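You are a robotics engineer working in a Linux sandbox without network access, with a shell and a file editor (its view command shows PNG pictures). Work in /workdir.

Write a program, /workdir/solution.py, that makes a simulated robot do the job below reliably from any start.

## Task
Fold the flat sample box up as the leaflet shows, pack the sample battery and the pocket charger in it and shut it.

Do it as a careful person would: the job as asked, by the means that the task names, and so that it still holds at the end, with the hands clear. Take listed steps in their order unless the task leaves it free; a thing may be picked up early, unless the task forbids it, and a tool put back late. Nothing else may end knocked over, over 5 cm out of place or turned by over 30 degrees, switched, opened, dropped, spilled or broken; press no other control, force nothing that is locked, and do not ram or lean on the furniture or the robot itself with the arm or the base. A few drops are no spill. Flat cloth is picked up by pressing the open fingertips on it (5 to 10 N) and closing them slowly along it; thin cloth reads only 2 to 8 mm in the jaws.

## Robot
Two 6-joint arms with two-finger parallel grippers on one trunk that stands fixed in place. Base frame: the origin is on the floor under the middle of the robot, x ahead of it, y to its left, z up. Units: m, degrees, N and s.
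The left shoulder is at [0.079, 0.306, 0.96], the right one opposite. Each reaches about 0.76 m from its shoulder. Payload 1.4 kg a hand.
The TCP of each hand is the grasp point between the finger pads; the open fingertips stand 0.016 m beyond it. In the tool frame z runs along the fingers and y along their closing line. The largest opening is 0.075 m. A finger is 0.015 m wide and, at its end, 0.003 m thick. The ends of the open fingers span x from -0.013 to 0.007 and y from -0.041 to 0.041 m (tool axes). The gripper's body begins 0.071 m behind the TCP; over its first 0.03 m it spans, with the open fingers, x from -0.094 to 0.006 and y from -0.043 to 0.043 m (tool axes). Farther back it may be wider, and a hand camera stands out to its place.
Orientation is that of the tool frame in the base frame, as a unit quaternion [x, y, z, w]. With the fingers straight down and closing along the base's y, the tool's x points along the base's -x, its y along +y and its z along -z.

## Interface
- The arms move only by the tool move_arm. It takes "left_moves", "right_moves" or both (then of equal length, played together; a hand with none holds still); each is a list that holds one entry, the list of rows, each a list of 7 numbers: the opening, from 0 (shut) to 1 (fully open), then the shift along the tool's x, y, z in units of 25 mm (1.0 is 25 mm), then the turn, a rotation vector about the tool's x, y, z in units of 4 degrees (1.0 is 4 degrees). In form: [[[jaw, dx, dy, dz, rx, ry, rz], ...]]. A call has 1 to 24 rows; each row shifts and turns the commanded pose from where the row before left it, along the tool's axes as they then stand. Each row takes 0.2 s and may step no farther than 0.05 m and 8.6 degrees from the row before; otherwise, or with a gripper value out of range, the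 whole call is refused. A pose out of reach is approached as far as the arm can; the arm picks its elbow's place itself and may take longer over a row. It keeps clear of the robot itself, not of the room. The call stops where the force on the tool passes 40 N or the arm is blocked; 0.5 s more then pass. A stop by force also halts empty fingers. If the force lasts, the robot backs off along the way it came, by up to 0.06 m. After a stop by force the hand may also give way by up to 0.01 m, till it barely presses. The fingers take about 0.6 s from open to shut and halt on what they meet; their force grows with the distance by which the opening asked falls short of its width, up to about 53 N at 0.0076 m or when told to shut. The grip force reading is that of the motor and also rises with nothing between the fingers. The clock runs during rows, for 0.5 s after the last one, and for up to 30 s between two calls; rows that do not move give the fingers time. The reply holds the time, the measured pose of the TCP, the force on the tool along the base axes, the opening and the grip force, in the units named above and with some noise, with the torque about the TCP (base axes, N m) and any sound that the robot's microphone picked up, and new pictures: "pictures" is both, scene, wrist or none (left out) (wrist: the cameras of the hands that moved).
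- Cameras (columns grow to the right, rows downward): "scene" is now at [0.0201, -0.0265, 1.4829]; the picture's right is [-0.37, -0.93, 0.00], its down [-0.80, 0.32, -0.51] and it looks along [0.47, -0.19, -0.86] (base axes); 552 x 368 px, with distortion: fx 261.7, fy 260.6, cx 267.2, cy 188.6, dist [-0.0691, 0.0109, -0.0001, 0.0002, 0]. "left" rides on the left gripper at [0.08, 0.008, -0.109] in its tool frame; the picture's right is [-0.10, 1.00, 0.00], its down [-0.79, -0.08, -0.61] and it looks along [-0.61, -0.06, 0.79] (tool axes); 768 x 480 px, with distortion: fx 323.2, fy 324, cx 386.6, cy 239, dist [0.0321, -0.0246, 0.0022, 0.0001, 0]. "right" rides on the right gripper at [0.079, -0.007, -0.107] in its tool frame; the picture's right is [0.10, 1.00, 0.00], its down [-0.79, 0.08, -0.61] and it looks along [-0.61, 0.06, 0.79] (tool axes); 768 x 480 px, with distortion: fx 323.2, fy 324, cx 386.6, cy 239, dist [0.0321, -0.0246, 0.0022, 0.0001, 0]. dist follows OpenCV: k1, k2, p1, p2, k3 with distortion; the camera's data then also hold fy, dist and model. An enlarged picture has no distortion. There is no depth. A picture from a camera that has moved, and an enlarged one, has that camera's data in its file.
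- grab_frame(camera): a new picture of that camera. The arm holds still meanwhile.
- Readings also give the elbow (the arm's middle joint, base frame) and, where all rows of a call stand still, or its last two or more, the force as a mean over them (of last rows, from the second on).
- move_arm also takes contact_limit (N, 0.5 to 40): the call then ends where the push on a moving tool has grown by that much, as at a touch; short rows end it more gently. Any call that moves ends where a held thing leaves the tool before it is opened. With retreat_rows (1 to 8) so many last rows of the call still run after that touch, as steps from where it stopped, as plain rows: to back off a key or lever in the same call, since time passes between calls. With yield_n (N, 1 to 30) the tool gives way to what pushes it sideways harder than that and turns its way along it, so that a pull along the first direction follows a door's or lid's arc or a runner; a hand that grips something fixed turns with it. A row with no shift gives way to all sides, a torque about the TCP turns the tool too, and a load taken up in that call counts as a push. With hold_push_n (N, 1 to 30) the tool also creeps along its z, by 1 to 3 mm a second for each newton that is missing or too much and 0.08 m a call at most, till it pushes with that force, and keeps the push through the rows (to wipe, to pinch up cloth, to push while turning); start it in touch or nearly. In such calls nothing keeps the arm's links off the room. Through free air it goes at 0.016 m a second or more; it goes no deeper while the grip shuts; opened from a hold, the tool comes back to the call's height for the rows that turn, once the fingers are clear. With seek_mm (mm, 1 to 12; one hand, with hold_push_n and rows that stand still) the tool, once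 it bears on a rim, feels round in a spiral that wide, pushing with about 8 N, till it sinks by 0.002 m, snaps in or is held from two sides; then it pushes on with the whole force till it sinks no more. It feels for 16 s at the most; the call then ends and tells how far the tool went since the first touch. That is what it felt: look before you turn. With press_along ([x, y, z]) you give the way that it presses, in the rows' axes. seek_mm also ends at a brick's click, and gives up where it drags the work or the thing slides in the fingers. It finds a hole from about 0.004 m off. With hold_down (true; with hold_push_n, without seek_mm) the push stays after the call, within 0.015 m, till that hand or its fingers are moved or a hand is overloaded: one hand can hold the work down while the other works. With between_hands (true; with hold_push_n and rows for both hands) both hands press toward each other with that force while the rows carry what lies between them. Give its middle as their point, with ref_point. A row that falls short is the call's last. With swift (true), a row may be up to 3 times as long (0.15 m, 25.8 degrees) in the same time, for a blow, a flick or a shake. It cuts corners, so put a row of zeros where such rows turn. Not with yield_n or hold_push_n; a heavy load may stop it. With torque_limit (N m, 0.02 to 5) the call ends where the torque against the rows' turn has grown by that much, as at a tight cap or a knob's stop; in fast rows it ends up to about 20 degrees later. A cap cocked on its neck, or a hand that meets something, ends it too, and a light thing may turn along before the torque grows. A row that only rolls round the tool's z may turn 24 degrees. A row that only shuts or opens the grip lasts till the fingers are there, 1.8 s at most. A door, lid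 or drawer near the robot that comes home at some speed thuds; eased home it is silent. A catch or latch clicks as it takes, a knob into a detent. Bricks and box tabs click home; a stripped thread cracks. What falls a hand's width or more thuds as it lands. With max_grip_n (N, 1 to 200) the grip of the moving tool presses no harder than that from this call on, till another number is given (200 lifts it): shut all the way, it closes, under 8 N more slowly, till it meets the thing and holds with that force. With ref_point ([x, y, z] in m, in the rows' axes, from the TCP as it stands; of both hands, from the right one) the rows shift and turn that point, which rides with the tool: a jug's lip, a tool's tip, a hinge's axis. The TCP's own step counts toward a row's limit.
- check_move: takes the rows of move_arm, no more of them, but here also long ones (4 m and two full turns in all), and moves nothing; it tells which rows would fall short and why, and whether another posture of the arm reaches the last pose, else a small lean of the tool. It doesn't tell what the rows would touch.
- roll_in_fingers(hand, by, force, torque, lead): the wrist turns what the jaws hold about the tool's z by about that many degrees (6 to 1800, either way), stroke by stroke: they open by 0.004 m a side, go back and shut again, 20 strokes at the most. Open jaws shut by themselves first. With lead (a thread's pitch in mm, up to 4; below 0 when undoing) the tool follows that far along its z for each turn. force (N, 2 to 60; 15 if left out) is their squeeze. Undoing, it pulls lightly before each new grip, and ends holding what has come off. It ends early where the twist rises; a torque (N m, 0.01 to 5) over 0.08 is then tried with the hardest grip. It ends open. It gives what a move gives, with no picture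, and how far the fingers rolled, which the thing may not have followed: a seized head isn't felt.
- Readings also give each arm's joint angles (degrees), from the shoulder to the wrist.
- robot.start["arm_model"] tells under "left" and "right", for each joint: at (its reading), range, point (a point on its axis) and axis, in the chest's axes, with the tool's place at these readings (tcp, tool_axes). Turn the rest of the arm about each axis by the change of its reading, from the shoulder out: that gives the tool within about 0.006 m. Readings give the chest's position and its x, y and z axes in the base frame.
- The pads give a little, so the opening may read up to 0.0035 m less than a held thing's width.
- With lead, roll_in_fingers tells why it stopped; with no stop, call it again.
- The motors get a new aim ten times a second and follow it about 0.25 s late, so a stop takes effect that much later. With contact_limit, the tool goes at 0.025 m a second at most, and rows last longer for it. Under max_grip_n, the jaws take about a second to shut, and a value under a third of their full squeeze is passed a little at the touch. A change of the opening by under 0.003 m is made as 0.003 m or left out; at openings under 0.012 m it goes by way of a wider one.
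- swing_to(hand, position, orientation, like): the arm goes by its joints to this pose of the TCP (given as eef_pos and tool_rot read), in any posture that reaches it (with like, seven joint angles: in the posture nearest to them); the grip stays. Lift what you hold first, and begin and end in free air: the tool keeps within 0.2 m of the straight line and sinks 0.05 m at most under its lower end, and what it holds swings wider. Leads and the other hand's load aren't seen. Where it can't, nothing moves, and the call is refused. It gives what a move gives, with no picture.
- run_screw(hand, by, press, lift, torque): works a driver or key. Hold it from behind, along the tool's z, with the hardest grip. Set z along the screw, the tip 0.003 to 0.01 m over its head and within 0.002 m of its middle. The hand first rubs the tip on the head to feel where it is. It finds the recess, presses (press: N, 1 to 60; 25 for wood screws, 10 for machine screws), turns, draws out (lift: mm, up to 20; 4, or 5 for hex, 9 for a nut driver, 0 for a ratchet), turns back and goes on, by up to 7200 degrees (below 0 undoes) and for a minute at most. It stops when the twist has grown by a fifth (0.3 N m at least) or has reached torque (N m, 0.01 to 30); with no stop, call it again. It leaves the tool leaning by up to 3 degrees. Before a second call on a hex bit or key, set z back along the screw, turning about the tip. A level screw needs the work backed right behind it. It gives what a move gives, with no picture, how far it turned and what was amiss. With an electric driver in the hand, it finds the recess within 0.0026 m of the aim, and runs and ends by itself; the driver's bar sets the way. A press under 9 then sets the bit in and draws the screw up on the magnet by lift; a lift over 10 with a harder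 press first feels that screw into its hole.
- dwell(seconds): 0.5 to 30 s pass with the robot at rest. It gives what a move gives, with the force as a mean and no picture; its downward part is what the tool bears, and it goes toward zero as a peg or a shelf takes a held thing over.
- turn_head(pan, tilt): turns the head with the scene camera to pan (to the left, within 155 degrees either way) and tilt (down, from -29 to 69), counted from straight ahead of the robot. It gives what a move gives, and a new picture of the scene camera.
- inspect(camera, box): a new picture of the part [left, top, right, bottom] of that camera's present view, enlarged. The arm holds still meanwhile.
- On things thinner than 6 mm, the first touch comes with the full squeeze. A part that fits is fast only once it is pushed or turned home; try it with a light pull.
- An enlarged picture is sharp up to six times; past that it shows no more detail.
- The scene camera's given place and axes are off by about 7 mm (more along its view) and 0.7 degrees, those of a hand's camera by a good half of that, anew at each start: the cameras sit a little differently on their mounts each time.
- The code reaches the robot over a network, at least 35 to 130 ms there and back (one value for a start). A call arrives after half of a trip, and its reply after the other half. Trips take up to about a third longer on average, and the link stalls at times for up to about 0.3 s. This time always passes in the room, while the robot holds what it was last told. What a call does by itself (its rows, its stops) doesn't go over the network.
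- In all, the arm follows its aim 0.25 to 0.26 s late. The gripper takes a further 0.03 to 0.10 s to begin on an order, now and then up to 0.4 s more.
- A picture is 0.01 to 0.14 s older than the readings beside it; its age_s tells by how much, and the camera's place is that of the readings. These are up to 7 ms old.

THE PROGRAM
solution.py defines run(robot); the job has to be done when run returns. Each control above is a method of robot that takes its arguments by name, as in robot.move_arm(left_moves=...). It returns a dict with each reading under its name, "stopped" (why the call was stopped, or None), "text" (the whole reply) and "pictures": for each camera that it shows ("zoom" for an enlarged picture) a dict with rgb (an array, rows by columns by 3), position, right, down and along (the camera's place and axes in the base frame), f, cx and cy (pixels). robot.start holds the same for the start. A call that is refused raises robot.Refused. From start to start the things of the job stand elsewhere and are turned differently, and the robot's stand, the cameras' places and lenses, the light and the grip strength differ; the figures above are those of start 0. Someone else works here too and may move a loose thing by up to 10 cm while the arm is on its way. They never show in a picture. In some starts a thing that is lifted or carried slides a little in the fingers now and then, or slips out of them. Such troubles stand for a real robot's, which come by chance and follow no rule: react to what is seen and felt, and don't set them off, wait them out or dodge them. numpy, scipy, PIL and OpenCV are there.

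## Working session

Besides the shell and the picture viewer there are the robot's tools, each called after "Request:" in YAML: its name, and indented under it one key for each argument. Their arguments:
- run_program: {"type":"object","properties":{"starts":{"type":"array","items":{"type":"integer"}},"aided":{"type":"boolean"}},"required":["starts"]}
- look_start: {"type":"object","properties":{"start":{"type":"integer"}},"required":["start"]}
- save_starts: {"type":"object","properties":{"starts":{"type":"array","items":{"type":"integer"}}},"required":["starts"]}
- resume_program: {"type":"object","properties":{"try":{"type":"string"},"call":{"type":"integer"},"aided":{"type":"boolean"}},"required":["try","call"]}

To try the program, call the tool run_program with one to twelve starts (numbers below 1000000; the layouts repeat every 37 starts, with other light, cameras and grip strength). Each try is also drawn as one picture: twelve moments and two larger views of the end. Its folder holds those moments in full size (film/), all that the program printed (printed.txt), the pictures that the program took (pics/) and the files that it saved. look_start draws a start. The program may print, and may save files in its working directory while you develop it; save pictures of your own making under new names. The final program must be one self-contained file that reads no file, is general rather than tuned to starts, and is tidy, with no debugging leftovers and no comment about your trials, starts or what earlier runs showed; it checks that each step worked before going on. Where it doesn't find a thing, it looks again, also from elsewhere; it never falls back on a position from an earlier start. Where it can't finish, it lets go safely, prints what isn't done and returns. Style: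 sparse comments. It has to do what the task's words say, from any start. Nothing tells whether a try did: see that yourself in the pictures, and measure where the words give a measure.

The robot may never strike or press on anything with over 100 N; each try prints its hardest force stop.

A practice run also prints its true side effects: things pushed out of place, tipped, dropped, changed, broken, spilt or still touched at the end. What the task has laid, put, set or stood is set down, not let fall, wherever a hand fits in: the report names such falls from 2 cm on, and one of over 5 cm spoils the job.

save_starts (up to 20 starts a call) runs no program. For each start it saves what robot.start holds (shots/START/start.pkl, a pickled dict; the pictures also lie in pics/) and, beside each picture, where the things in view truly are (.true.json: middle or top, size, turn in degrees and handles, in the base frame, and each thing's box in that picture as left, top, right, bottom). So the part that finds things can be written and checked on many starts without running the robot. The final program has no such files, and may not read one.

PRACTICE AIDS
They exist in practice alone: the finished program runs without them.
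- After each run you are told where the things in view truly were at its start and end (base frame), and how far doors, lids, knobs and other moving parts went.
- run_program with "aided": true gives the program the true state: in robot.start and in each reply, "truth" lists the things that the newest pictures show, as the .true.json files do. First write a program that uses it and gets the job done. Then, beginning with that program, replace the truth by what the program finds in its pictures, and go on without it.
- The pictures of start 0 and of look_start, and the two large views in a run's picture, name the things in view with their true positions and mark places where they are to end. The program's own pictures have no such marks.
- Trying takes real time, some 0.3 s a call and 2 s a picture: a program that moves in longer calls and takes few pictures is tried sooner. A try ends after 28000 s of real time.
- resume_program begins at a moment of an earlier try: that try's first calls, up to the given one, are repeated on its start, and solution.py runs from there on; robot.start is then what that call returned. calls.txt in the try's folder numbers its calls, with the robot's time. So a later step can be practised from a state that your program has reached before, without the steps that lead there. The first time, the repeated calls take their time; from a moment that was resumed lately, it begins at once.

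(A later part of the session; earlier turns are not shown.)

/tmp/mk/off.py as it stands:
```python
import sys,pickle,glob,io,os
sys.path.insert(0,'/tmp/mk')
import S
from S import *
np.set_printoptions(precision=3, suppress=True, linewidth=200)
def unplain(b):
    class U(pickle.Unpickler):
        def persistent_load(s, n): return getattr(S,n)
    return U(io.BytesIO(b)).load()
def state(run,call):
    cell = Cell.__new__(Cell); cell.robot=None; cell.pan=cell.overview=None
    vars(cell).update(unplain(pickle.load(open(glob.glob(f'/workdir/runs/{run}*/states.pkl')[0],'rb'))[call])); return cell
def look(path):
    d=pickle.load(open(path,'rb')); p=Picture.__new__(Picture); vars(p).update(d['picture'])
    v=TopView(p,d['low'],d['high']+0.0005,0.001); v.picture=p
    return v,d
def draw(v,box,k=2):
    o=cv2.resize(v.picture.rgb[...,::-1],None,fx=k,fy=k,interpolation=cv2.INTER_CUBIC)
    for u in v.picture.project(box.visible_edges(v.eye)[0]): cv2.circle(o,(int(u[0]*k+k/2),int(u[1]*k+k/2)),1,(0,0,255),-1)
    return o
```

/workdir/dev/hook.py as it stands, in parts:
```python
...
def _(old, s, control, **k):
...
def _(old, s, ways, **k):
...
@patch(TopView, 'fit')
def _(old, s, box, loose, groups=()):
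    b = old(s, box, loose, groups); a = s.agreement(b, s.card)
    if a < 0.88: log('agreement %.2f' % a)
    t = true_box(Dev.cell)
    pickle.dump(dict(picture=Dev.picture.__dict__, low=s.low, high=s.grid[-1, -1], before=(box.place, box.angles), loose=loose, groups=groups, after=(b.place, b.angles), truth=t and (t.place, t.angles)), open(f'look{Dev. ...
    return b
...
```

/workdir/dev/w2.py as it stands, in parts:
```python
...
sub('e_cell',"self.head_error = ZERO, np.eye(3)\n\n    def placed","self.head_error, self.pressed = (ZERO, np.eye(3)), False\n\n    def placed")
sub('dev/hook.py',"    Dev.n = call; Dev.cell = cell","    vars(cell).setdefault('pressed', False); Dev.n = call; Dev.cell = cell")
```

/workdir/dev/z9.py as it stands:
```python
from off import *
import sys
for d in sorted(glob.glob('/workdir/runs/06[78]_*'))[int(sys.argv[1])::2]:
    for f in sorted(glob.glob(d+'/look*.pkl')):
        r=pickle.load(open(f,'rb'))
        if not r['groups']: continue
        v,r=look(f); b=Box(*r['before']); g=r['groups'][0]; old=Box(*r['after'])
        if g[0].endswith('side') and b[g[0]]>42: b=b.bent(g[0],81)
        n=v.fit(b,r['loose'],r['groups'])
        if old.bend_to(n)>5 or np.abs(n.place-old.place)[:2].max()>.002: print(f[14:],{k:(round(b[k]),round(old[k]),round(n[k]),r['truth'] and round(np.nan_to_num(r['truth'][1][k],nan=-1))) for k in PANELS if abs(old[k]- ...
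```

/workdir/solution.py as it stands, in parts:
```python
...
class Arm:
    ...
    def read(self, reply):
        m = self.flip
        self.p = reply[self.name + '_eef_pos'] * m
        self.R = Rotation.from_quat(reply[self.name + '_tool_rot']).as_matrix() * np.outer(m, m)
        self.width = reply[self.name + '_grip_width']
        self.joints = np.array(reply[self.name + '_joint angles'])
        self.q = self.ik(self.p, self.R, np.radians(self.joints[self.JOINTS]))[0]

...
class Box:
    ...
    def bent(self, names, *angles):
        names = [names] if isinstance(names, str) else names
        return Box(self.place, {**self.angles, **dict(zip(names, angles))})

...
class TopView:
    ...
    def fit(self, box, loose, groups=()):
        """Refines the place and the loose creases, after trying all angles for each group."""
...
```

```bash
cd /workdir; cat dev/off.py; cat dev/z4.py; cat dev/mock.py | head -150; cat dev/sm; ls runs | tail -40
```

```text
import sys,pickle,glob,io,os
sys.path.insert(0,'/workdir/dev')
import S
from S import *
np.set_printoptions(precision=3, suppress=True, linewidth=200)
def unplain(b):
    class U(pickle.Unpickler):
        def persistent_load(s, n): return getattr(S,n)
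    return U(io.BytesIO(b)).load()
def state(run,call):
    cell = Cell.__new__(Cell); cell.robot=None; cell.pan=cell.overview=None
    vars(cell).update(unplain(pickle.load(open(sorted(glob.glob(f'/workdir/runs/{run}*/states.pkl'),key=len)[0],'rb'))[call])); return cell
def look(path):
    d=pickle.load(open(path,'rb')); p=Picture.__new__(Picture); vars(p).update(d['picture'])
    v=TopView(p,d['low'],d['high']+0.0005,0.001); v.picture=p
    return v,d
def draw(v,box,k=2):
    o=cv2.resize(v.picture.rgb[...,::-1],None,fx=k,fy=k,interpolation=cv2.INTER_CUBIC)
    for u in v.picture.project(box.visible_edges(v.eye)[0]): cv2.circle(o,(int(u[0]*k+k/2),int(u[1]*k+k/2)),1,(0,0,255),-1)
    return o
"""packing only, on the kinematic mock"""
import mock
from mock import *
oldplan=S.plan
def plan(cell):
    W.box=cell.box=Box(vec(max(.4,cell.table.edge+.085),-.048,0),dict(zip(TRAY+BACK+('far wing','near wing','far back ear','near back ear'),(90,81,98,90,90,90,90,32,12,58,90,90,88,88)))); W.clicks=cell.clicks=2
    r=W.r; foot=cell.table.wall[cell.table.wall[:,2]<TABLE+.01]
    for _ in range(3000):
        for it,s in zip(W.items,r.permutation([1,-1])): it.place=vec(r.uniform(.27,.7),s*r.uniform(.12,.52),r.uniform(0,180))
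        a,b,c=(t.cloud() for t in [W.box]+W.items)
        if min(distances(p,q).min() for p,q in((a,b),(a,c),(b,c),(np.r_[b,c],foot)))>.035 and min(b[:,0].min(),c[:,0].min())>cell.table.edge+.01 and all(np.hypot(i.place[0]-.06,abs(i.place[1])-.3)<.62 for i in W.items): break
    say('dist items',[i.place for i in W.items])
    return [oldplan(cell)[5][3:5]]
S.plan=plan
oc=S.carry_in
def carry_in(cell,item):
    sp,way=S.carry_way(cell,item)
    if sp<0.003: say('!! carry room',round(sp*1e3),item.place)
    oc(cell,item)
S.carry_in=carry_in
for a in sys.argv[1:]: one(int(a))
"""kinematic mock: python3 mock.py SEED... ; seed<20 = true layout, else shuffled. env DIST=1 disturbs"""
from off import *
import json,time,traceback
V=int(os.environ.get('V',0))
class W: pass
def say(*a):
    W.notes.append(' '.join(map(str,a)))
    if V: print('   ',W.notes[-1])
def truth(k):
    t={x['name']:x for x in json.load(open(f'/workdir/shots/{k}/pics/000_scene.true.json'))['things']}
    return t
TR={k:truth(k) for k in range(20)}
def wrapf(owner,name):
    def deco(f):
        old=getattr(owner,name); setattr(owner,name,lambda *a,**k:f(old,*a,**k))
    return deco
def who():
    return '<'.join([f.name for f in traceback.extract_stack()[-3:-12:-1] if f.name not in('<lambda>','_','attempt','work','go','act')][:4])
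@wrapf(S.Rig,'go')
def _(old,s,ways,step=0.02,turn=8,**o):
    rows=s.rows(ways,step,turn); W.h=getattr(W,'h',0)+sum(np.abs([r[0] for r in v]).sum() for v in rows.values()); w=who(); W.t+=0.2*max(map(len,rows.values()))+0.6
    free=w.startswith('travel'); obs=s.obstacles() if s.table else None; worst={}
    for i in range(max(map(len,rows.values()))):
        for arm in rows:
            row,q,cmd=rows[arm][i]; qc,miss=arm.ik(*cmd,arm.qc); arm.qc=qc; arm.jaw=row[0]; arm.aim=q; arm.command=cmd
            held=[it for it in W.items if np.linalg.norm(arm.real(q)[0][:2]-it.place[:2])<0.02 and arm.real(q)[0][2]<TABLE+.012] if 'max_grip_n' in o and row[0]==0 and o['max_grip_n']<100 else []
            if held: arm.held=held[0]
            if row[0]>0 and arm.held: arm.held.place=vec(*arm.real(q)[0][:2],W.box.place[2]+90); arm.held=None
            arm.width=arm.held.size[1] if arm.held else row[0]*OPENING
            b=arm.balls(qc,arm.jaw,False); o_=s.other(arm)
            c={'reach':0.003-miss,'trunk':trunk_gap(b)-0.002,'arms':gap(b,o_.balls(o_.qc,o_.jaw,False))}
            t=arm.balls(qc)[SOLID] if 0 else arm.balls(qc,arm.jaw)[SOLID]
            if obs is not None:
                c['leaflet']=gap(t,s.table.wall)+.005
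                if free and not (W.box['lid']>60 and s.box['lid']<60): c['things']=gap(t,obs)+0.004; c['table']=(t[:,2]-t[:,3]).min()-TABLE
                else:
                    loose=[it.cloud() for it in s.placed_items() if not any(x in w for x in('carry','slide','nudge','draw')) and not in_box(s,it)]
                    if loose: c['item']=gap(t,np.concatenate(loose))
            for k,v in c.items():
                if v<worst.get((k,arm.name),0): worst[k,arm.name]=v
    for arm in rows: arm.q=arm.aim; arm.p,arm.R=arm.fk(arm.q)[:2]
    if worst: say('!!',w,{k:round(v*1e3) for k,v in worst.items()},'box',s.box and s.box.place)
@wrapf(S.Rig,'wait')
def _(old,s,t): W.t+=t
S.Cell.feel_card=lambda s,a:None
S.Cell.expect=lambda s,a,p:None
S.Cell.face=lambda s,p:None
S.Rig.reset_commands=lambda s:None
def see(s,*g): s.box=W.box; s.clicks=W.clicks
S.Cell.see=see
def disturb(kind,thing):
    if W.dist and W.dist[0]==kind:
        W.dist[1]-=1
        if W.dist[1]<0:
            W.dist=None
            for _ in range(200):
                a=W.r.uniform(0,6.3); new=thing.moved(thing.place+(W.r.uniform(.04,.1)*np.cos(a),W.r.uniform(.04,.1)*np.sin(a),W.r.uniform(-20,20)))
                rest=np.concatenate([t.cloud() for t in [W.box]+W.items if t is not thing and not (kind=='box' and in_box(W.cell,t))]+[W.cell.table.wall[W.cell.table.wall[:,2]<TABLE+.01]])
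                if new.place[0]>W.cell.table.edge+.05 and distances(new.cloud(),rest).min()>.015: break
            say('disturbed',kind,thing.place,'->',new.place)
            if kind=='box': shift_box(new.place)
            else: thing.place=new.place
def approach(s,goals):
    s.travel(goals); disturb('box',W.box)
    if (np.abs(W.box.place-s.box.place)>(.008,.008,4)).any(): raise Hitch('the box has moved')
S.Cell.approach=approach
def sight(s,arm,pose): s.approach({arm:pose}); arm.sightings+=1
S.Cell.sight=sight
def spot(s,item,arm=None,radius=.1):
    t=next(i for i in W.items if i.name==item.name)
    if arm: disturb('item',t)
    return item.moved(t.place.copy())
S.Cell.spot=spot
def find(s,item): item.place=s.spot(item).place
S.Cell.find=find
@wrapf(S.Hitch,'__init__')
def _(old,s,*a): say('!! HITCH',a,who())
def shift_box(place):
    new=W.box.moved(place)
    for it in W.items:
        l=W.box.local(it.top())
        if (abs(l[:2])<(.08,.06)).all(): it.place=vec(*new.at('floor',*l)[:2],it.place[2]+place[2]-W.box.place[2])
    W.box=new
@wrapf(S,'move_box')
def _(old,cell,place):
    say('move',cell.box.place,'->',place); W.moves+=1; W.goal=place; old(cell,place)
@wrapf(S.Hold,'leave')
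def _(old,s):
    if 'move_box' in who(): shift_box(W.goal+W.r.normal(0,1,3)*(.002,.002,.7))
    old(s)
@wrapf(S.Drag,'draw')
def _(old,s,cell):
    old(s,cell)
    if 'move_box' in who(): shift_box(W.goal+W.r.normal(0,1,3)*(.003,.004,1))
    else:
        p=next(iter(s.paths.values())); it=min(W.items,key=lambda i:np.linalg.norm(i.place[:2]-p[0].tip[:2])); it.place=it.place+(*(p[-1].tip-p[0].tip)[:2],W.r.normal(0,15))
@wrapf(S,'slide_item')
def _(old,cell,item,goal):
    say('slide',item.name,item.place,'->',goal); W.slides+=1
    d=min(distances(item.moved(vec(*p,item.place[2])).cloud(),cell.box.cloud()).min() for p in np.linspace(item.place[:2],goal,8))
    if d<0.008: say('!! slide crosses box',round(d*1e3))
    old(cell,item,goal)
def effect(name,f):
    @wrapf(S,name)
    def _(old,cell,**k):
        old(cell,**k)
        if not isinstance(cell,Rehearsal): say(name,k,cell.box.place); e=f(**k); W.box=W.box.bent(list(e),*e.values()); W.clicks=2*(W.box['inner wall']>90)
U=lambda a,b:W.r.uniform(a,b)
effect('lift_side',lambda sx:{part('side',sx):U(62,74)})
effect('set_side',lambda sx:{part('side',sx):U(76,82)})
effect('fold_ear',lambda end,sx:{part('front ear' if end<0 else 'back ear',sx):U(88,95)})
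effect('lift_front',lambda:dict(zip(FRONT,(U(42,55),5,2))))
effect('roll_front',lambda:dict(zip(TRAY,(90,81,98,90,90,90,90))))
effect('lift_lid',lambda:dict(zip(BACK,(U(4,7),U(6,11)))))
effect('fold_back',lambda:{'back wall':U(26,42),'lid':U(9,14)})
effect('fold_wing',lambda sx:{part('wing',sx):U(88,94)})
effect('fold_flap',lambda:{'flap':U(52,63)})
effect('tuck_flap',lambda:dict(zip(BACK,(88,84,80))))
effect('press_lid',lambda:dict(zip(BACK,(88,92,87))))
class Robot: Refused=KeyError
def one(seed):
    r=W.r=np.random.default_rng(seed); k=seed%20; W.notes=[]; W.t=W.moves=W.slides=W.clicks=0; t0=time.time()
    W.dist=[('box',int(r.integers(0,32))),('item',int(r.integers(0,2)))][int(r.random()<.4)] if os.environ.get('DIST') else None; W.dist=W.dist and list(W.dist)
    robot=Robot(); robot.start=pickle.load(open(f'/workdir/shots/{k}/start.pkl','rb')); cell=W.cell=Cell(robot)
    def place(t,name,add=0): return vec(*t[name]['centre'][:2],t[name]['yaw']+add)
    box=place(TR[k],'flat sample box'); items=[place(TR[k],n,90) if n in TR[k] else vec(.45,.4*s,20) for n,s in(('sample battery',1),('pocket charger',-1))]
    pic=Picture(robot.start['pictures']['scene'],cell.arms); m=1
    def things(b,its): return [Box(b)]+[i.moved(p) for i,p in zip(cell.items,its)]
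    table=Table(TopView(pic,*WHOLE_TABLE,0.004),things(box,items))
    low=table.wall[(table.wall[:,2]<TABLE+.01)&(table.wall[:,0]<.9)&(table.wall[:,0]>table.edge+.3)]; y0=np.median(low[:,1]) if len(low) else 0; x0=np.median(low[:,0]) if len(low) else .8
    table.wall=np.array([(x0+.45*up,y,TABLE+up,.01) for y in np.arange(y0-.2,y0+.21,.016) for up in np.arange(0,.28,.025)])
    x,y=np.meshgrid(np.arange(table.edge+.055,.85,.012),np.arange(-.6,.6,.012)); table.spots=np.c_[x.ravel(),y.ravel()]
    if seed>=20:
        foot=table.wall[table.wall[:,2]<TABLE+.01]
        for _ in range(3000):
            box=vec(r.uniform(.35,.54),r.uniform(-.21,.04),r.uniform(-37,37) if r.random()<.5 else r.uniform(120,195))
            items=[vec(r.uniform(.3,.6),r.uniform(.2,.48),r.uniform(0,180)),vec(r.uniform(.3,.72),r.uniform(-.5,-.23),r.uniform(0,180))]
            a,b,c=(t.cloud() for t in things(box,items))
            if min(distances(p,q).min() for p,q in((a,b),(a,c),(np.r_[a,b,c],foot)))>.03 and min(b[:,0].min(),c[:,0].min(),a[:,0].min()+.05)>table.edge+.01 and np.hypot(items[1][0]-.06,items[1][1]+.3)<.67: break
    if abs(wrap(box[2]))>90:
        cell.left,cell.right=cell.right,cell.left; box=vec(box[0],-box[1],wrap(180-box[2])); items=[p*(1,-1,-1) for p in items]; table.wall[:,1]*=-1
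        for a in cell.arms: a.mirror()
    for a in cell.arms:
        a.qc=a.q; a.held=None; a.error=r.multivariate_normal(np.zeros(9),a.doubt)*.8; a.error[6:]=(a.error[6:]+r.normal(0,.004,3))
    W.box=cell.box=Box(box); W.items=[i.moved(p) for i,p in zip(cell.items,items)]
    cell.park(); cell.table=table
    for i in cell.items: cell.find(i)
    import contextlib
    with contextlib.redirect_stdout(sys.stdout if V else io.StringIO()):
        try: left=work(cell)
#!/usr/bin/env python3
import sys,re,glob
for d in sorted(glob.glob(f'/workdir/runs/{sys.argv[1]}*')):
    print('##',d.split('/')[-1]); seen={}; last=''; prev=None; n=0; moves=0
    for l in open(d+'/log.txt'):
        l=l.rstrip(); l=re.sub(r'S\+[=~](89|90|91) S-[=~](88|89|90|91) FE\+[=~](89|90) FE-[=~](89|90) fr[=~]9[01] top[=~]\d+(\(est 81\))? in[=~]\d+(\(est 98\))?','TRAY',l)
        if '] see' in l: last=l
        moves+='move_box' in l
        out=None
        if '=====' in l:
            name=l.split('===== ')[1]; seen[name]=seen.get(name,0)+1
            if seen[name]>(2 if 'side' in name or 'calib' in name else 1) or (seen[name]==2 and 'side' in name and not re.search(r'S[+-][=~][4-7]\d \d+s$',last)): out=f'{l}  AGAIN (prev {prev}) after {last[last.find("box"):]}'
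            prev=l.split()[0][1:]
        elif re.search('HITCH|STOPPED|agreement|REJECTED|Traceback|Error|TILT|nudge|tilt[1-9]',l): out=l[:170]
        elif m:=re.search(r'find .*err\((-?\d+),(-?\d+),(-?\d+)',l):
            b=re.search(r'err\((-?\d+),(-?\d+)',last)
            if b and (max(abs(int(m[1])-int(b[1])),abs(int(m[2])-int(b[2])))>12 or abs(int(m[3]))>10): out=l
        elif '] see' in l and any(abs(int(a)-int(b))>13 for k,a,b in re.findall(r'(\S+)=(-?\d+)\(est (-?\d+)',l)): out=l
        if out and n<22: print('  ',out[:230]); n+=1
    print('   last:',last[:200],'| moves',moves)
068_start46
068_start48
068_start51
068_start53
068_start54
068_start55
068_start56
068_start76
068_start79
069_start48
070_start41
071_start41
072_start41
073_start38
073_start41
073_start48
073_start54
073_start55
073_start74
073_start76
073_start79
073_start83
073_start87
073_start88
073_start93
074_start20
074_start21
074_start22
074_start23
074_start24
074_start25
074_start26
074_start27
074_start28
074_start29
075_start20
075_start26
076_start26
077_start26
078_start26
```

```bash
cd /workdir; python3 - <<'E'
import re
s=open('dev/hook.py').read()
s=s.replace("def _(old, s, box, loose, groups=()):\n    b = old(s, box, loose, groups);","def _(old, s, box, loose, group):\n    b = old(s, box, loose, group);").replace("loose=loose, groups=groups,","loose=loose, groups=[group] if group else [],")
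open('dev/hook.py','w').write(s)
s=open('dev/z9.py').read()
s=s.replace("glob.glob('/workdir/runs/06[78]_*')","glob.glob('/workdir/runs/'+sys.argv[2]+'_*')").replace("n=v.fit(b,r['loose'],r['groups'])","b=b.bent(g[0],89) if g[0].endswith('wing') else b\n        n=v.fit(b,r['loose'],tuple(g))")
open('dev/z9.py','w').write(s)
E
cp solution.py dev/solution_074.py; ./build; cd dev; nproc; (timeout 560 python3 z9.py 0 '07[35]' > /tmp/z9a.txt 2>&1 &  timeout 560 python3 z9.py 1 '07[35]' > /tmp/z9b.txt 2>&1; wait); cat /tmp/z9a.txt /tmp/z9b.txt
```

```text
2
073_start38/look0418.pkl {'back wall': (32, 32, 34, -1), 'lid': (22, 21, 18, 17)} [0.    0.    0.188]
073_start48/look0413.pkl {'back wall': (37, 37, 33, -1), 'lid': (14, 13, 17, 16)} [ 0.001 -0.002 -0.188]
073_start48/look0452.pkl {'flap': (0, 56, 62, 61)} [ 0.     0.    -0.188]
073_start48/look0549.pkl {'flap': (56, 90, 72, -1)} [0.    0.001 0.   ]
073_start55/look0468.pkl {'lid': (10, 89, 84, -1), 'flap': (55, 105, 73, -1)} [-0.     0.001 -0.562]
073_start76/look0473.pkl {'flap': (74, 105, 75, -1)} [0. 0. 0.]
073_start83/look0229.pkl {'front wall': (0, 48, 51, 50), 'wall top': (0, 0, -33, 2), 'inner wall': (0, 10, 39, 1)} [0. 0. 0.]
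073_start41/look0150.pkl {'near side': (0, 71, 66, -1)} [ 0.001 -0.     0.   ]
073_start41/look0406.pkl {'near wing': (89, 93, 89, -1)} [0.    0.    0.375]
073_start41/look0528.pkl {'back wall': (27, 105, 89, -1), 'lid': (20, 74, 82, -1), 'flap': (56, 82, 75, 94)} [-0.001 -0.002  0.   ]
073_start41/look0535.pkl {'flap': (82, 90, 62, -1)} [-0.     0.001 -0.75 ]
073_start54/look0246.pkl {'wall top': (0, 0, 3, 1), 'inner wall': (0, 6, 3, 1)} [0. 0. 0.]
073_start54/look0371.pkl {'back wall': (5, 32, 37, -1), 'lid': (13, 22, 16, 17)} [-0.    0.    0.75]
```

```bash
cd /workdir/dev; (timeout 570 python3 z4.py $(seq 100 2 140) > /tmp/a.txt 2>&1 &  DIST=1 timeout 570 python3 z4.py $(seq 101 2 141) > /tmp/b.txt 2>&1; wait); cut -c1-260 /tmp/a.txt; echo; cut -c1-260 /tmp/b.txt; tail -12 mock.py
```

```text
100: box [  0.54    0.035 -13.178] edge 0.304 foot 0.73 moves 1 slides 1 t 75 h 597.4107 cpu 15 ok
      dist items [array([ 0.486,  0.307, 13.265]), array([ 0.46 , -0.209, 54.536])]
102: box [ 0.413 -0.09  22.216] edge 0.222 foot 0.64 moves 1 slides 0 t 69 h 1202.8122 cpu 12 ok
      dist items [array([ 0.343,  0.318, 13.527]), array([  0.288,  -0.422, 120.04 ])]
104: box [ 0.403 -0.11  16.701] edge 0.256 foot 0.64 moves 1 slides 0 t 65 h 1792.4180 cpu 19 ok
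      dist items [array([ 0.319, -0.326, 80.86 ]), array([ 0.379,  0.261, 57.286])]
106: box [  0.424   0.035 -13.047] edge 0.250 foot 0.70 moves 2 slides 3 t 119 h 2821.4598 cpu 43 ok
      dist items [array([  0.452,  -0.23 , 106.444]), array([ 0.473,  0.247, 82.004])]
      !! carry room -2 [ 0.485  0.348 76.622]
108: box [0.408 0.022 5.376] edge 0.212 foot 0.64 moves 1 slides 0 t 69 h 3446.2385 cpu 27 ok
      dist items [array([ 0.463, -0.376, 49.812]), array([  0.519,   0.419, 170.479])]
      !! carry room -1 [  0.519   0.419 170.479]
110: box [ 0.448  0.022 34.282] edge 0.214 foot 0.66 moves 2 slides 1 t 103 h 4443.9231 cpu 34 ok
      dist items [array([  0.571,  -0.237, 103.724]), array([ 0.646,  0.374, 76.143])]
112: box [ 0.46  -0.092 -7.341] edge 0.272 foot 0.68 moves 1 slides 0 t 66 h 5057.5394 cpu 20 ok
      dist items [array([ 0.564, -0.351, 87.276]), array([  0.395,   0.289, 137.518])]
114: box [  0.444  -0.118 -25.189] edge 0.300 foot 0.69 moves 1 slides 0 t 64 h 5584.3710 cpu 12 ok
      dist items [array([  0.433,   0.4  , 120.972]), array([  0.456,  -0.41 , 170.645])]
116: box [  0.383  -0.009 -11.314] edge 0.260 foot 0.70 moves 1 slides 2 t 94 h 6359.2127 cpu 17 ok
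      dist items [array([ 0.592,  0.351, 46.673]), array([ 0.637, -0.261, 44.552])]
118: box [ 0.397  0.047 10.253] edge 0.202 foot 0.60 moves 2 slides 1 t 103 h 7305.1665 cpu 30 ok
      dist items [array([  0.514,   0.364, 177.922]), array([  0.644,  -0.481, 147.845])]
120: box [  0.449  -0.136 -23.759] edge 0.304 foot 0.73 moves 2 slides 2 t 110 h 8240.7402 cpu 31 ok
      dist items [array([  0.429,  -0.352, 121.755]), array([ 0.643,  0.224, 38.53 ])]
122: box [ 0.366 -0.073 11.712] edge 0.222 foot 0.64 moves 1 slides 0 t 64 h 8837.4935 cpu 20 ok
      dist items [array([ 0.5  ,  0.386, 32.539]), array([ 0.493, -0.442, 79.991])]
124: box [ 0.44  -0.198 -3.555] edge 0.256 foot 0.64 moves 2 slides 0 t 76 h 9566.8765 cpu 33 ok
      dist items [array([ 0.539,  0.371, 80.438]), array([ 0.459, -0.43 , 35.663])]
126: box [ 0.501 -0.123 -1.084] edge 0.250 foot 0.70 moves 1 slides 1 t 92 h 10369.4614 cpu 26 ok
      dist items [array([  0.672,  -0.397, 128.871]), array([  0.367,   0.449, 101.724])]
128: box [ 0.428 -0.175 -3.737] edge 0.212 foot 0.64 moves 1 slides 1 t 84 h 11133.9862 cpu 23 ok
      dist items [array([ 0.614,  0.338, 35.516]), array([  0.343,  -0.345, 117.352])]
130: box [  0.386   0.022 -18.366] edge 0.214 foot 0.66 moves 1 slides 0 t 64 h 11716.6898 cpu 15 ok
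      dist items [array([  0.353,   0.3  , 148.713]), array([ 0.286, -0.42 , 86.312])]
132: box [ 0.494 -0.056 22.428] edge 0.272 foot 0.68 moves 1 slides 1 t 83 h 12448.3859 cpu 30 ok
      dist items [array([ 0.663, -0.352, 30.305]), array([  0.42 ,   0.415, 103.528])]
      !! carry room -13 [  0.42    0.415 103.528]
134: box [  0.471  -0.015 -12.946] edge 0.300 foot 0.69 moves 1 slides 2 t 95 h 13228.7276 cpu 18 ok
      dist items [array([ 0.652,  0.466, 51.644]), array([ 0.601, -0.284, 49.078])]
136: box [ 0.422  0.068 22.316] edge 0.260 foot 0.70 moves 2 slides 1 t 94 h 14141.7440 cpu 34 ok
      dist items [array([ 0.546,  0.394, 76.665]), array([  0.627,  -0.382, 100.313])]
138: box [0.426 0.031 2.559] edge 0.202 foot 0.60 moves 0 slides 0 t 54 h 14609.5729 cpu 2 ok
      dist items [array([0.455, 0.288, 1.205]), array([  0.531,  -0.321, 139.967])]
140: box [0.454 0.02  5.245] edge 0.304 foot 0.73 moves 1 slides 2 t 96 h 15399.8467 cpu 8 ok
      dist items [array([  0.606,   0.2  , 121.24 ]), array([ 0.575, -0.152, 32.047])]

101: box [ 0.499 -0.062 31.282] edge 0.312 foot 0.77 moves 1 slides 1 t 78 h 725.8147 cpu 16 ok
      dist items [array([ 0.529, -0.507, 82.476]), array([  0.603,   0.134, 116.029])]
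      disturbed item [  0.603   0.134 116.029] -> [  0.646   0.124 102.26 ]
103: box [ 0.405  0.061 17.02 ] edge 0.216 foot 0.61 moves 2 slides 2 t 120 h 1758.9793 cpu 40 ok
      dist items [array([  0.352,  -0.227, 169.062]), array([  0.516,   0.463, 153.01 ])]
      disturbed item [  0.352  -0.227 169.062] -> [  0.413  -0.169 175.665]
      !! HITCH ('the battery has moved',) carry_in<carry_in<pack<one
105: box [  0.368  -0.083 -21.755] edge 0.214 foot 0.63 moves 1 slides 2 t 96 h 2577.9540 cpu 17 ok
      dist items [array([ 0.553,  0.209, 46.876]), array([  0.509,  -0.187, 106.866])]
107: box [  0.358   0.183 -13.299] edge 0.220 foot 0.70 moves 1 slides 1 t 83 h 3256.9807 cpu 16 ok
      dist items [array([ 0.558,  0.321, 43.892]), array([ 0.475, -0.275, 42.023])]
109: box [ 0.389 -0.06  -4.78 ] edge 0.268 foot 0.74 moves 1 slides 1 t 79 h 3862.5333 cpu 18 ok
      dist items [array([ 0.565,  0.344, 18.988]), array([  0.405,  -0.473, 151.491])]
111: box [ 0.489  0.03  -5.944] edge 0.346 foot 0.72 moves 3 slides 3 t 146 h 5150.9438 cpu 40 ok
      dist items [array([ 0.636, -0.464, 86.433]), array([ 0.548,  0.498, 35.218])]
      disturbed item [ 0.636 -0.464 86.433] -> [ 0.657 -0.56  94.616]
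      !! HITCH ('the battery has moved',) slide_item<pack
113: box [ 0.375  0.108 18.226] edge 0.208 foot 0.67 moves 2 slides 1 t 107 h 6115.5089 cpu 31 ok
      dist items [array([  0.324,  -0.288, 170.01 ]), array([ 0.531,  0.282, 91.895])]
      disturbed item [  0.324  -0.288 170.01 ] -> [  0.273  -0.326 159.253]
      !! HITCH ('the battery has moved',) carry_in<carry_in<pack<one
115: box [ 0.437 -0.177 12.781] edge 0.212 foot 0.66 moves 1 slides 2 t 101 h 6938.0752 cpu 18 ok
      dist items [array([  0.545,   0.449, 136.306]), array([  0.555,  -0.462, 154.115])]
117: box [ 0.533 -0.172 17.154] edge 0.314 foot 0.75 moves 1 slides 1 t 77 h 7630.1664 cpu 20 ok
      dist items [array([ 0.38 , -0.407, 83.873]), array([ 0.588,  0.276, 76.996])]
      disturbed item [ 0.588  0.276 76.996] -> [ 0.514  0.279 70.405]
      !! HITCH ('the charger has moved',) slide_item<pack
119: box [0.474 0.203 5.479] edge 0.260 foot 0.72 moves 1 slides 1 t 82 h 8333.4014 cpu 19 ok
      dist items [array([  0.446,  -0.265, 168.769]), array([ 0.508,  0.23 , 81.444])]
121: box [ 0.48  -0.206  0.348] edge 0.312 foot 0.77 moves 1 slides 1 t 86 h 9082.8628 cpu 18 ok
      dist items [array([ 0.638, -0.221, 28.995]), array([ 0.42 ,  0.488, 90.42 ])]
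      disturbed item [ 0.499 -0.228 76.1  ] -> [ 0.457 -0.179 93.621]
123: box [ 0.392 -0.164 23.095] edge 0.216 foot 0.61 moves 2 slides 1 t 93 h 9954.3066 cpu 25 ok
      dist items [array([0.325, 0.223, 0.573]), array([ 0.434, -0.35 , 76.914])]
      disturbed item [  0.319   0.276 -12.36 ] -> [ 0.286  0.317 -7.417]
125: box [  0.355  -0.098 -34.819] edge 0.214 foot 0.63 moves 1 slides 1 t 80 h 10652.0671 cpu 21 ok
      dist items [array([  0.614,   0.353, 122.305]), array([  0.374,  -0.296, 163.257])]
127: box [0.407 0.018 6.329] edge 0.220 foot 0.70 moves 1 slides 1 t 86 h 11387.3715 cpu 18 ok
      dist items [array([ 0.472,  0.509, 80.901]), array([  0.646,  -0.337, 103.752])]
      disturbed item [ 0.472  0.509 80.901] -> [ 0.428  0.457 82.88 ]
129: box [ 0.521 -0.013  0.557] edge 0.268 foot 0.74 moves 1 slides 1 t 79 h 12018.7146 cpu 19 ok
      dist items [array([  0.365,   0.311, 133.148]), array([  0.53 ,  -0.229, 167.64 ])]
      disturbed item [  0.365   0.311 133.148] -> [  0.377   0.26  125.61 ]
131: box [  0.468   0.016 -10.281] edge 0.346 foot 0.72 moves 1 slides 0 t 62 h 12507.6614 cpu 20 ok
      dist items [array([  0.42 ,   0.348, 174.326]), array([ 0.428, -0.319, 25.226])]
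133: box [ 0.419  0.066 42.154] edge 0.208 foot 0.67 moves 1 slides 2 t 94 h 13288.0281 cpu 18 ok
      dist items [array([ 0.595, -0.237, 68.131]), array([ 0.371,  0.231, 23.313])]
135: box [  0.371   0.015 -11.587] edge 0.212 foot 0.66 moves 1 slides 1 t 85 h 14063.2955 cpu 23 ok
      dist items [array([ 0.638,  0.384, 84.749]), array([ 0.483, -0.327, 90.065])]
      disturbed item [ 0.507  0.348 76.581] -> [ 0.519  0.296 84.336]
137: box [ 0.471  0.013 -6.416] edge 0.314 foot 0.75 moves 1 slides 2 t 101 h 14916.7961 cpu 18 ok
      dist items [array([ 0.599, -0.444, 45.368]), array([ 0.654,  0.271, 34.332])]
      disturbed item [ 0.489 -0.432  9.25 ] -> [ 0.406 -0.413 15.466]
139: box [  0.403   0.151 -10.627] edge 0.260 foot 0.72 moves 1 slides 0 t 71 h 15550.6831 cpu 21 ok
      dist items [array([  0.455,  -0.308, 100.637]), array([ 0.509,  0.337, 32.878])]
141: box [  0.508  -0.208 -10.218] edge 0.312 foot 0.77 moves 1 slides 1 t 83 h 16261.3855 cpu 19 ok
      dist items [array([  0.651,  -0.362, 120.543]), array([ 0.47 ,  0.454, 21.017])]
    cell.park(); cell.table=table
    for i in cell.items: cell.find(i)
    import contextlib
    with contextlib.redirect_stdout(sys.stdout if V else io.StringIO()):
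        try: left=work(cell)
        except Exception: left=traceback.format_exc()[-700:]
    bad=[n for n in W.notes if n.startswith(('!!','dist'))]
    print(f'{seed}: box {box} edge {table.edge:.3f} foot {table.wall[:,0].min():.2f} moves {W.moves} slides {W.slides} t {W.t:.0f} h {W.h:.4f} cpu {time.time()-t0:.0f}',left and f'LEFT {left[:2] if isinstance(left,list) else left}' or 'ok')
    for n in list(dict.fromkeys(bad))[:6]: print('     ',n[:200])
    sys.stdout.flush()
if __name__=='__main__':
    for a in sys.argv[1:]: one(int(a))
```

```bash
cd /workdir; ./build ""; python3 -c "import ast;ast.parse(open('solution.py').read())"; cp -r src dev/src_079
```

```text
(no output)
```

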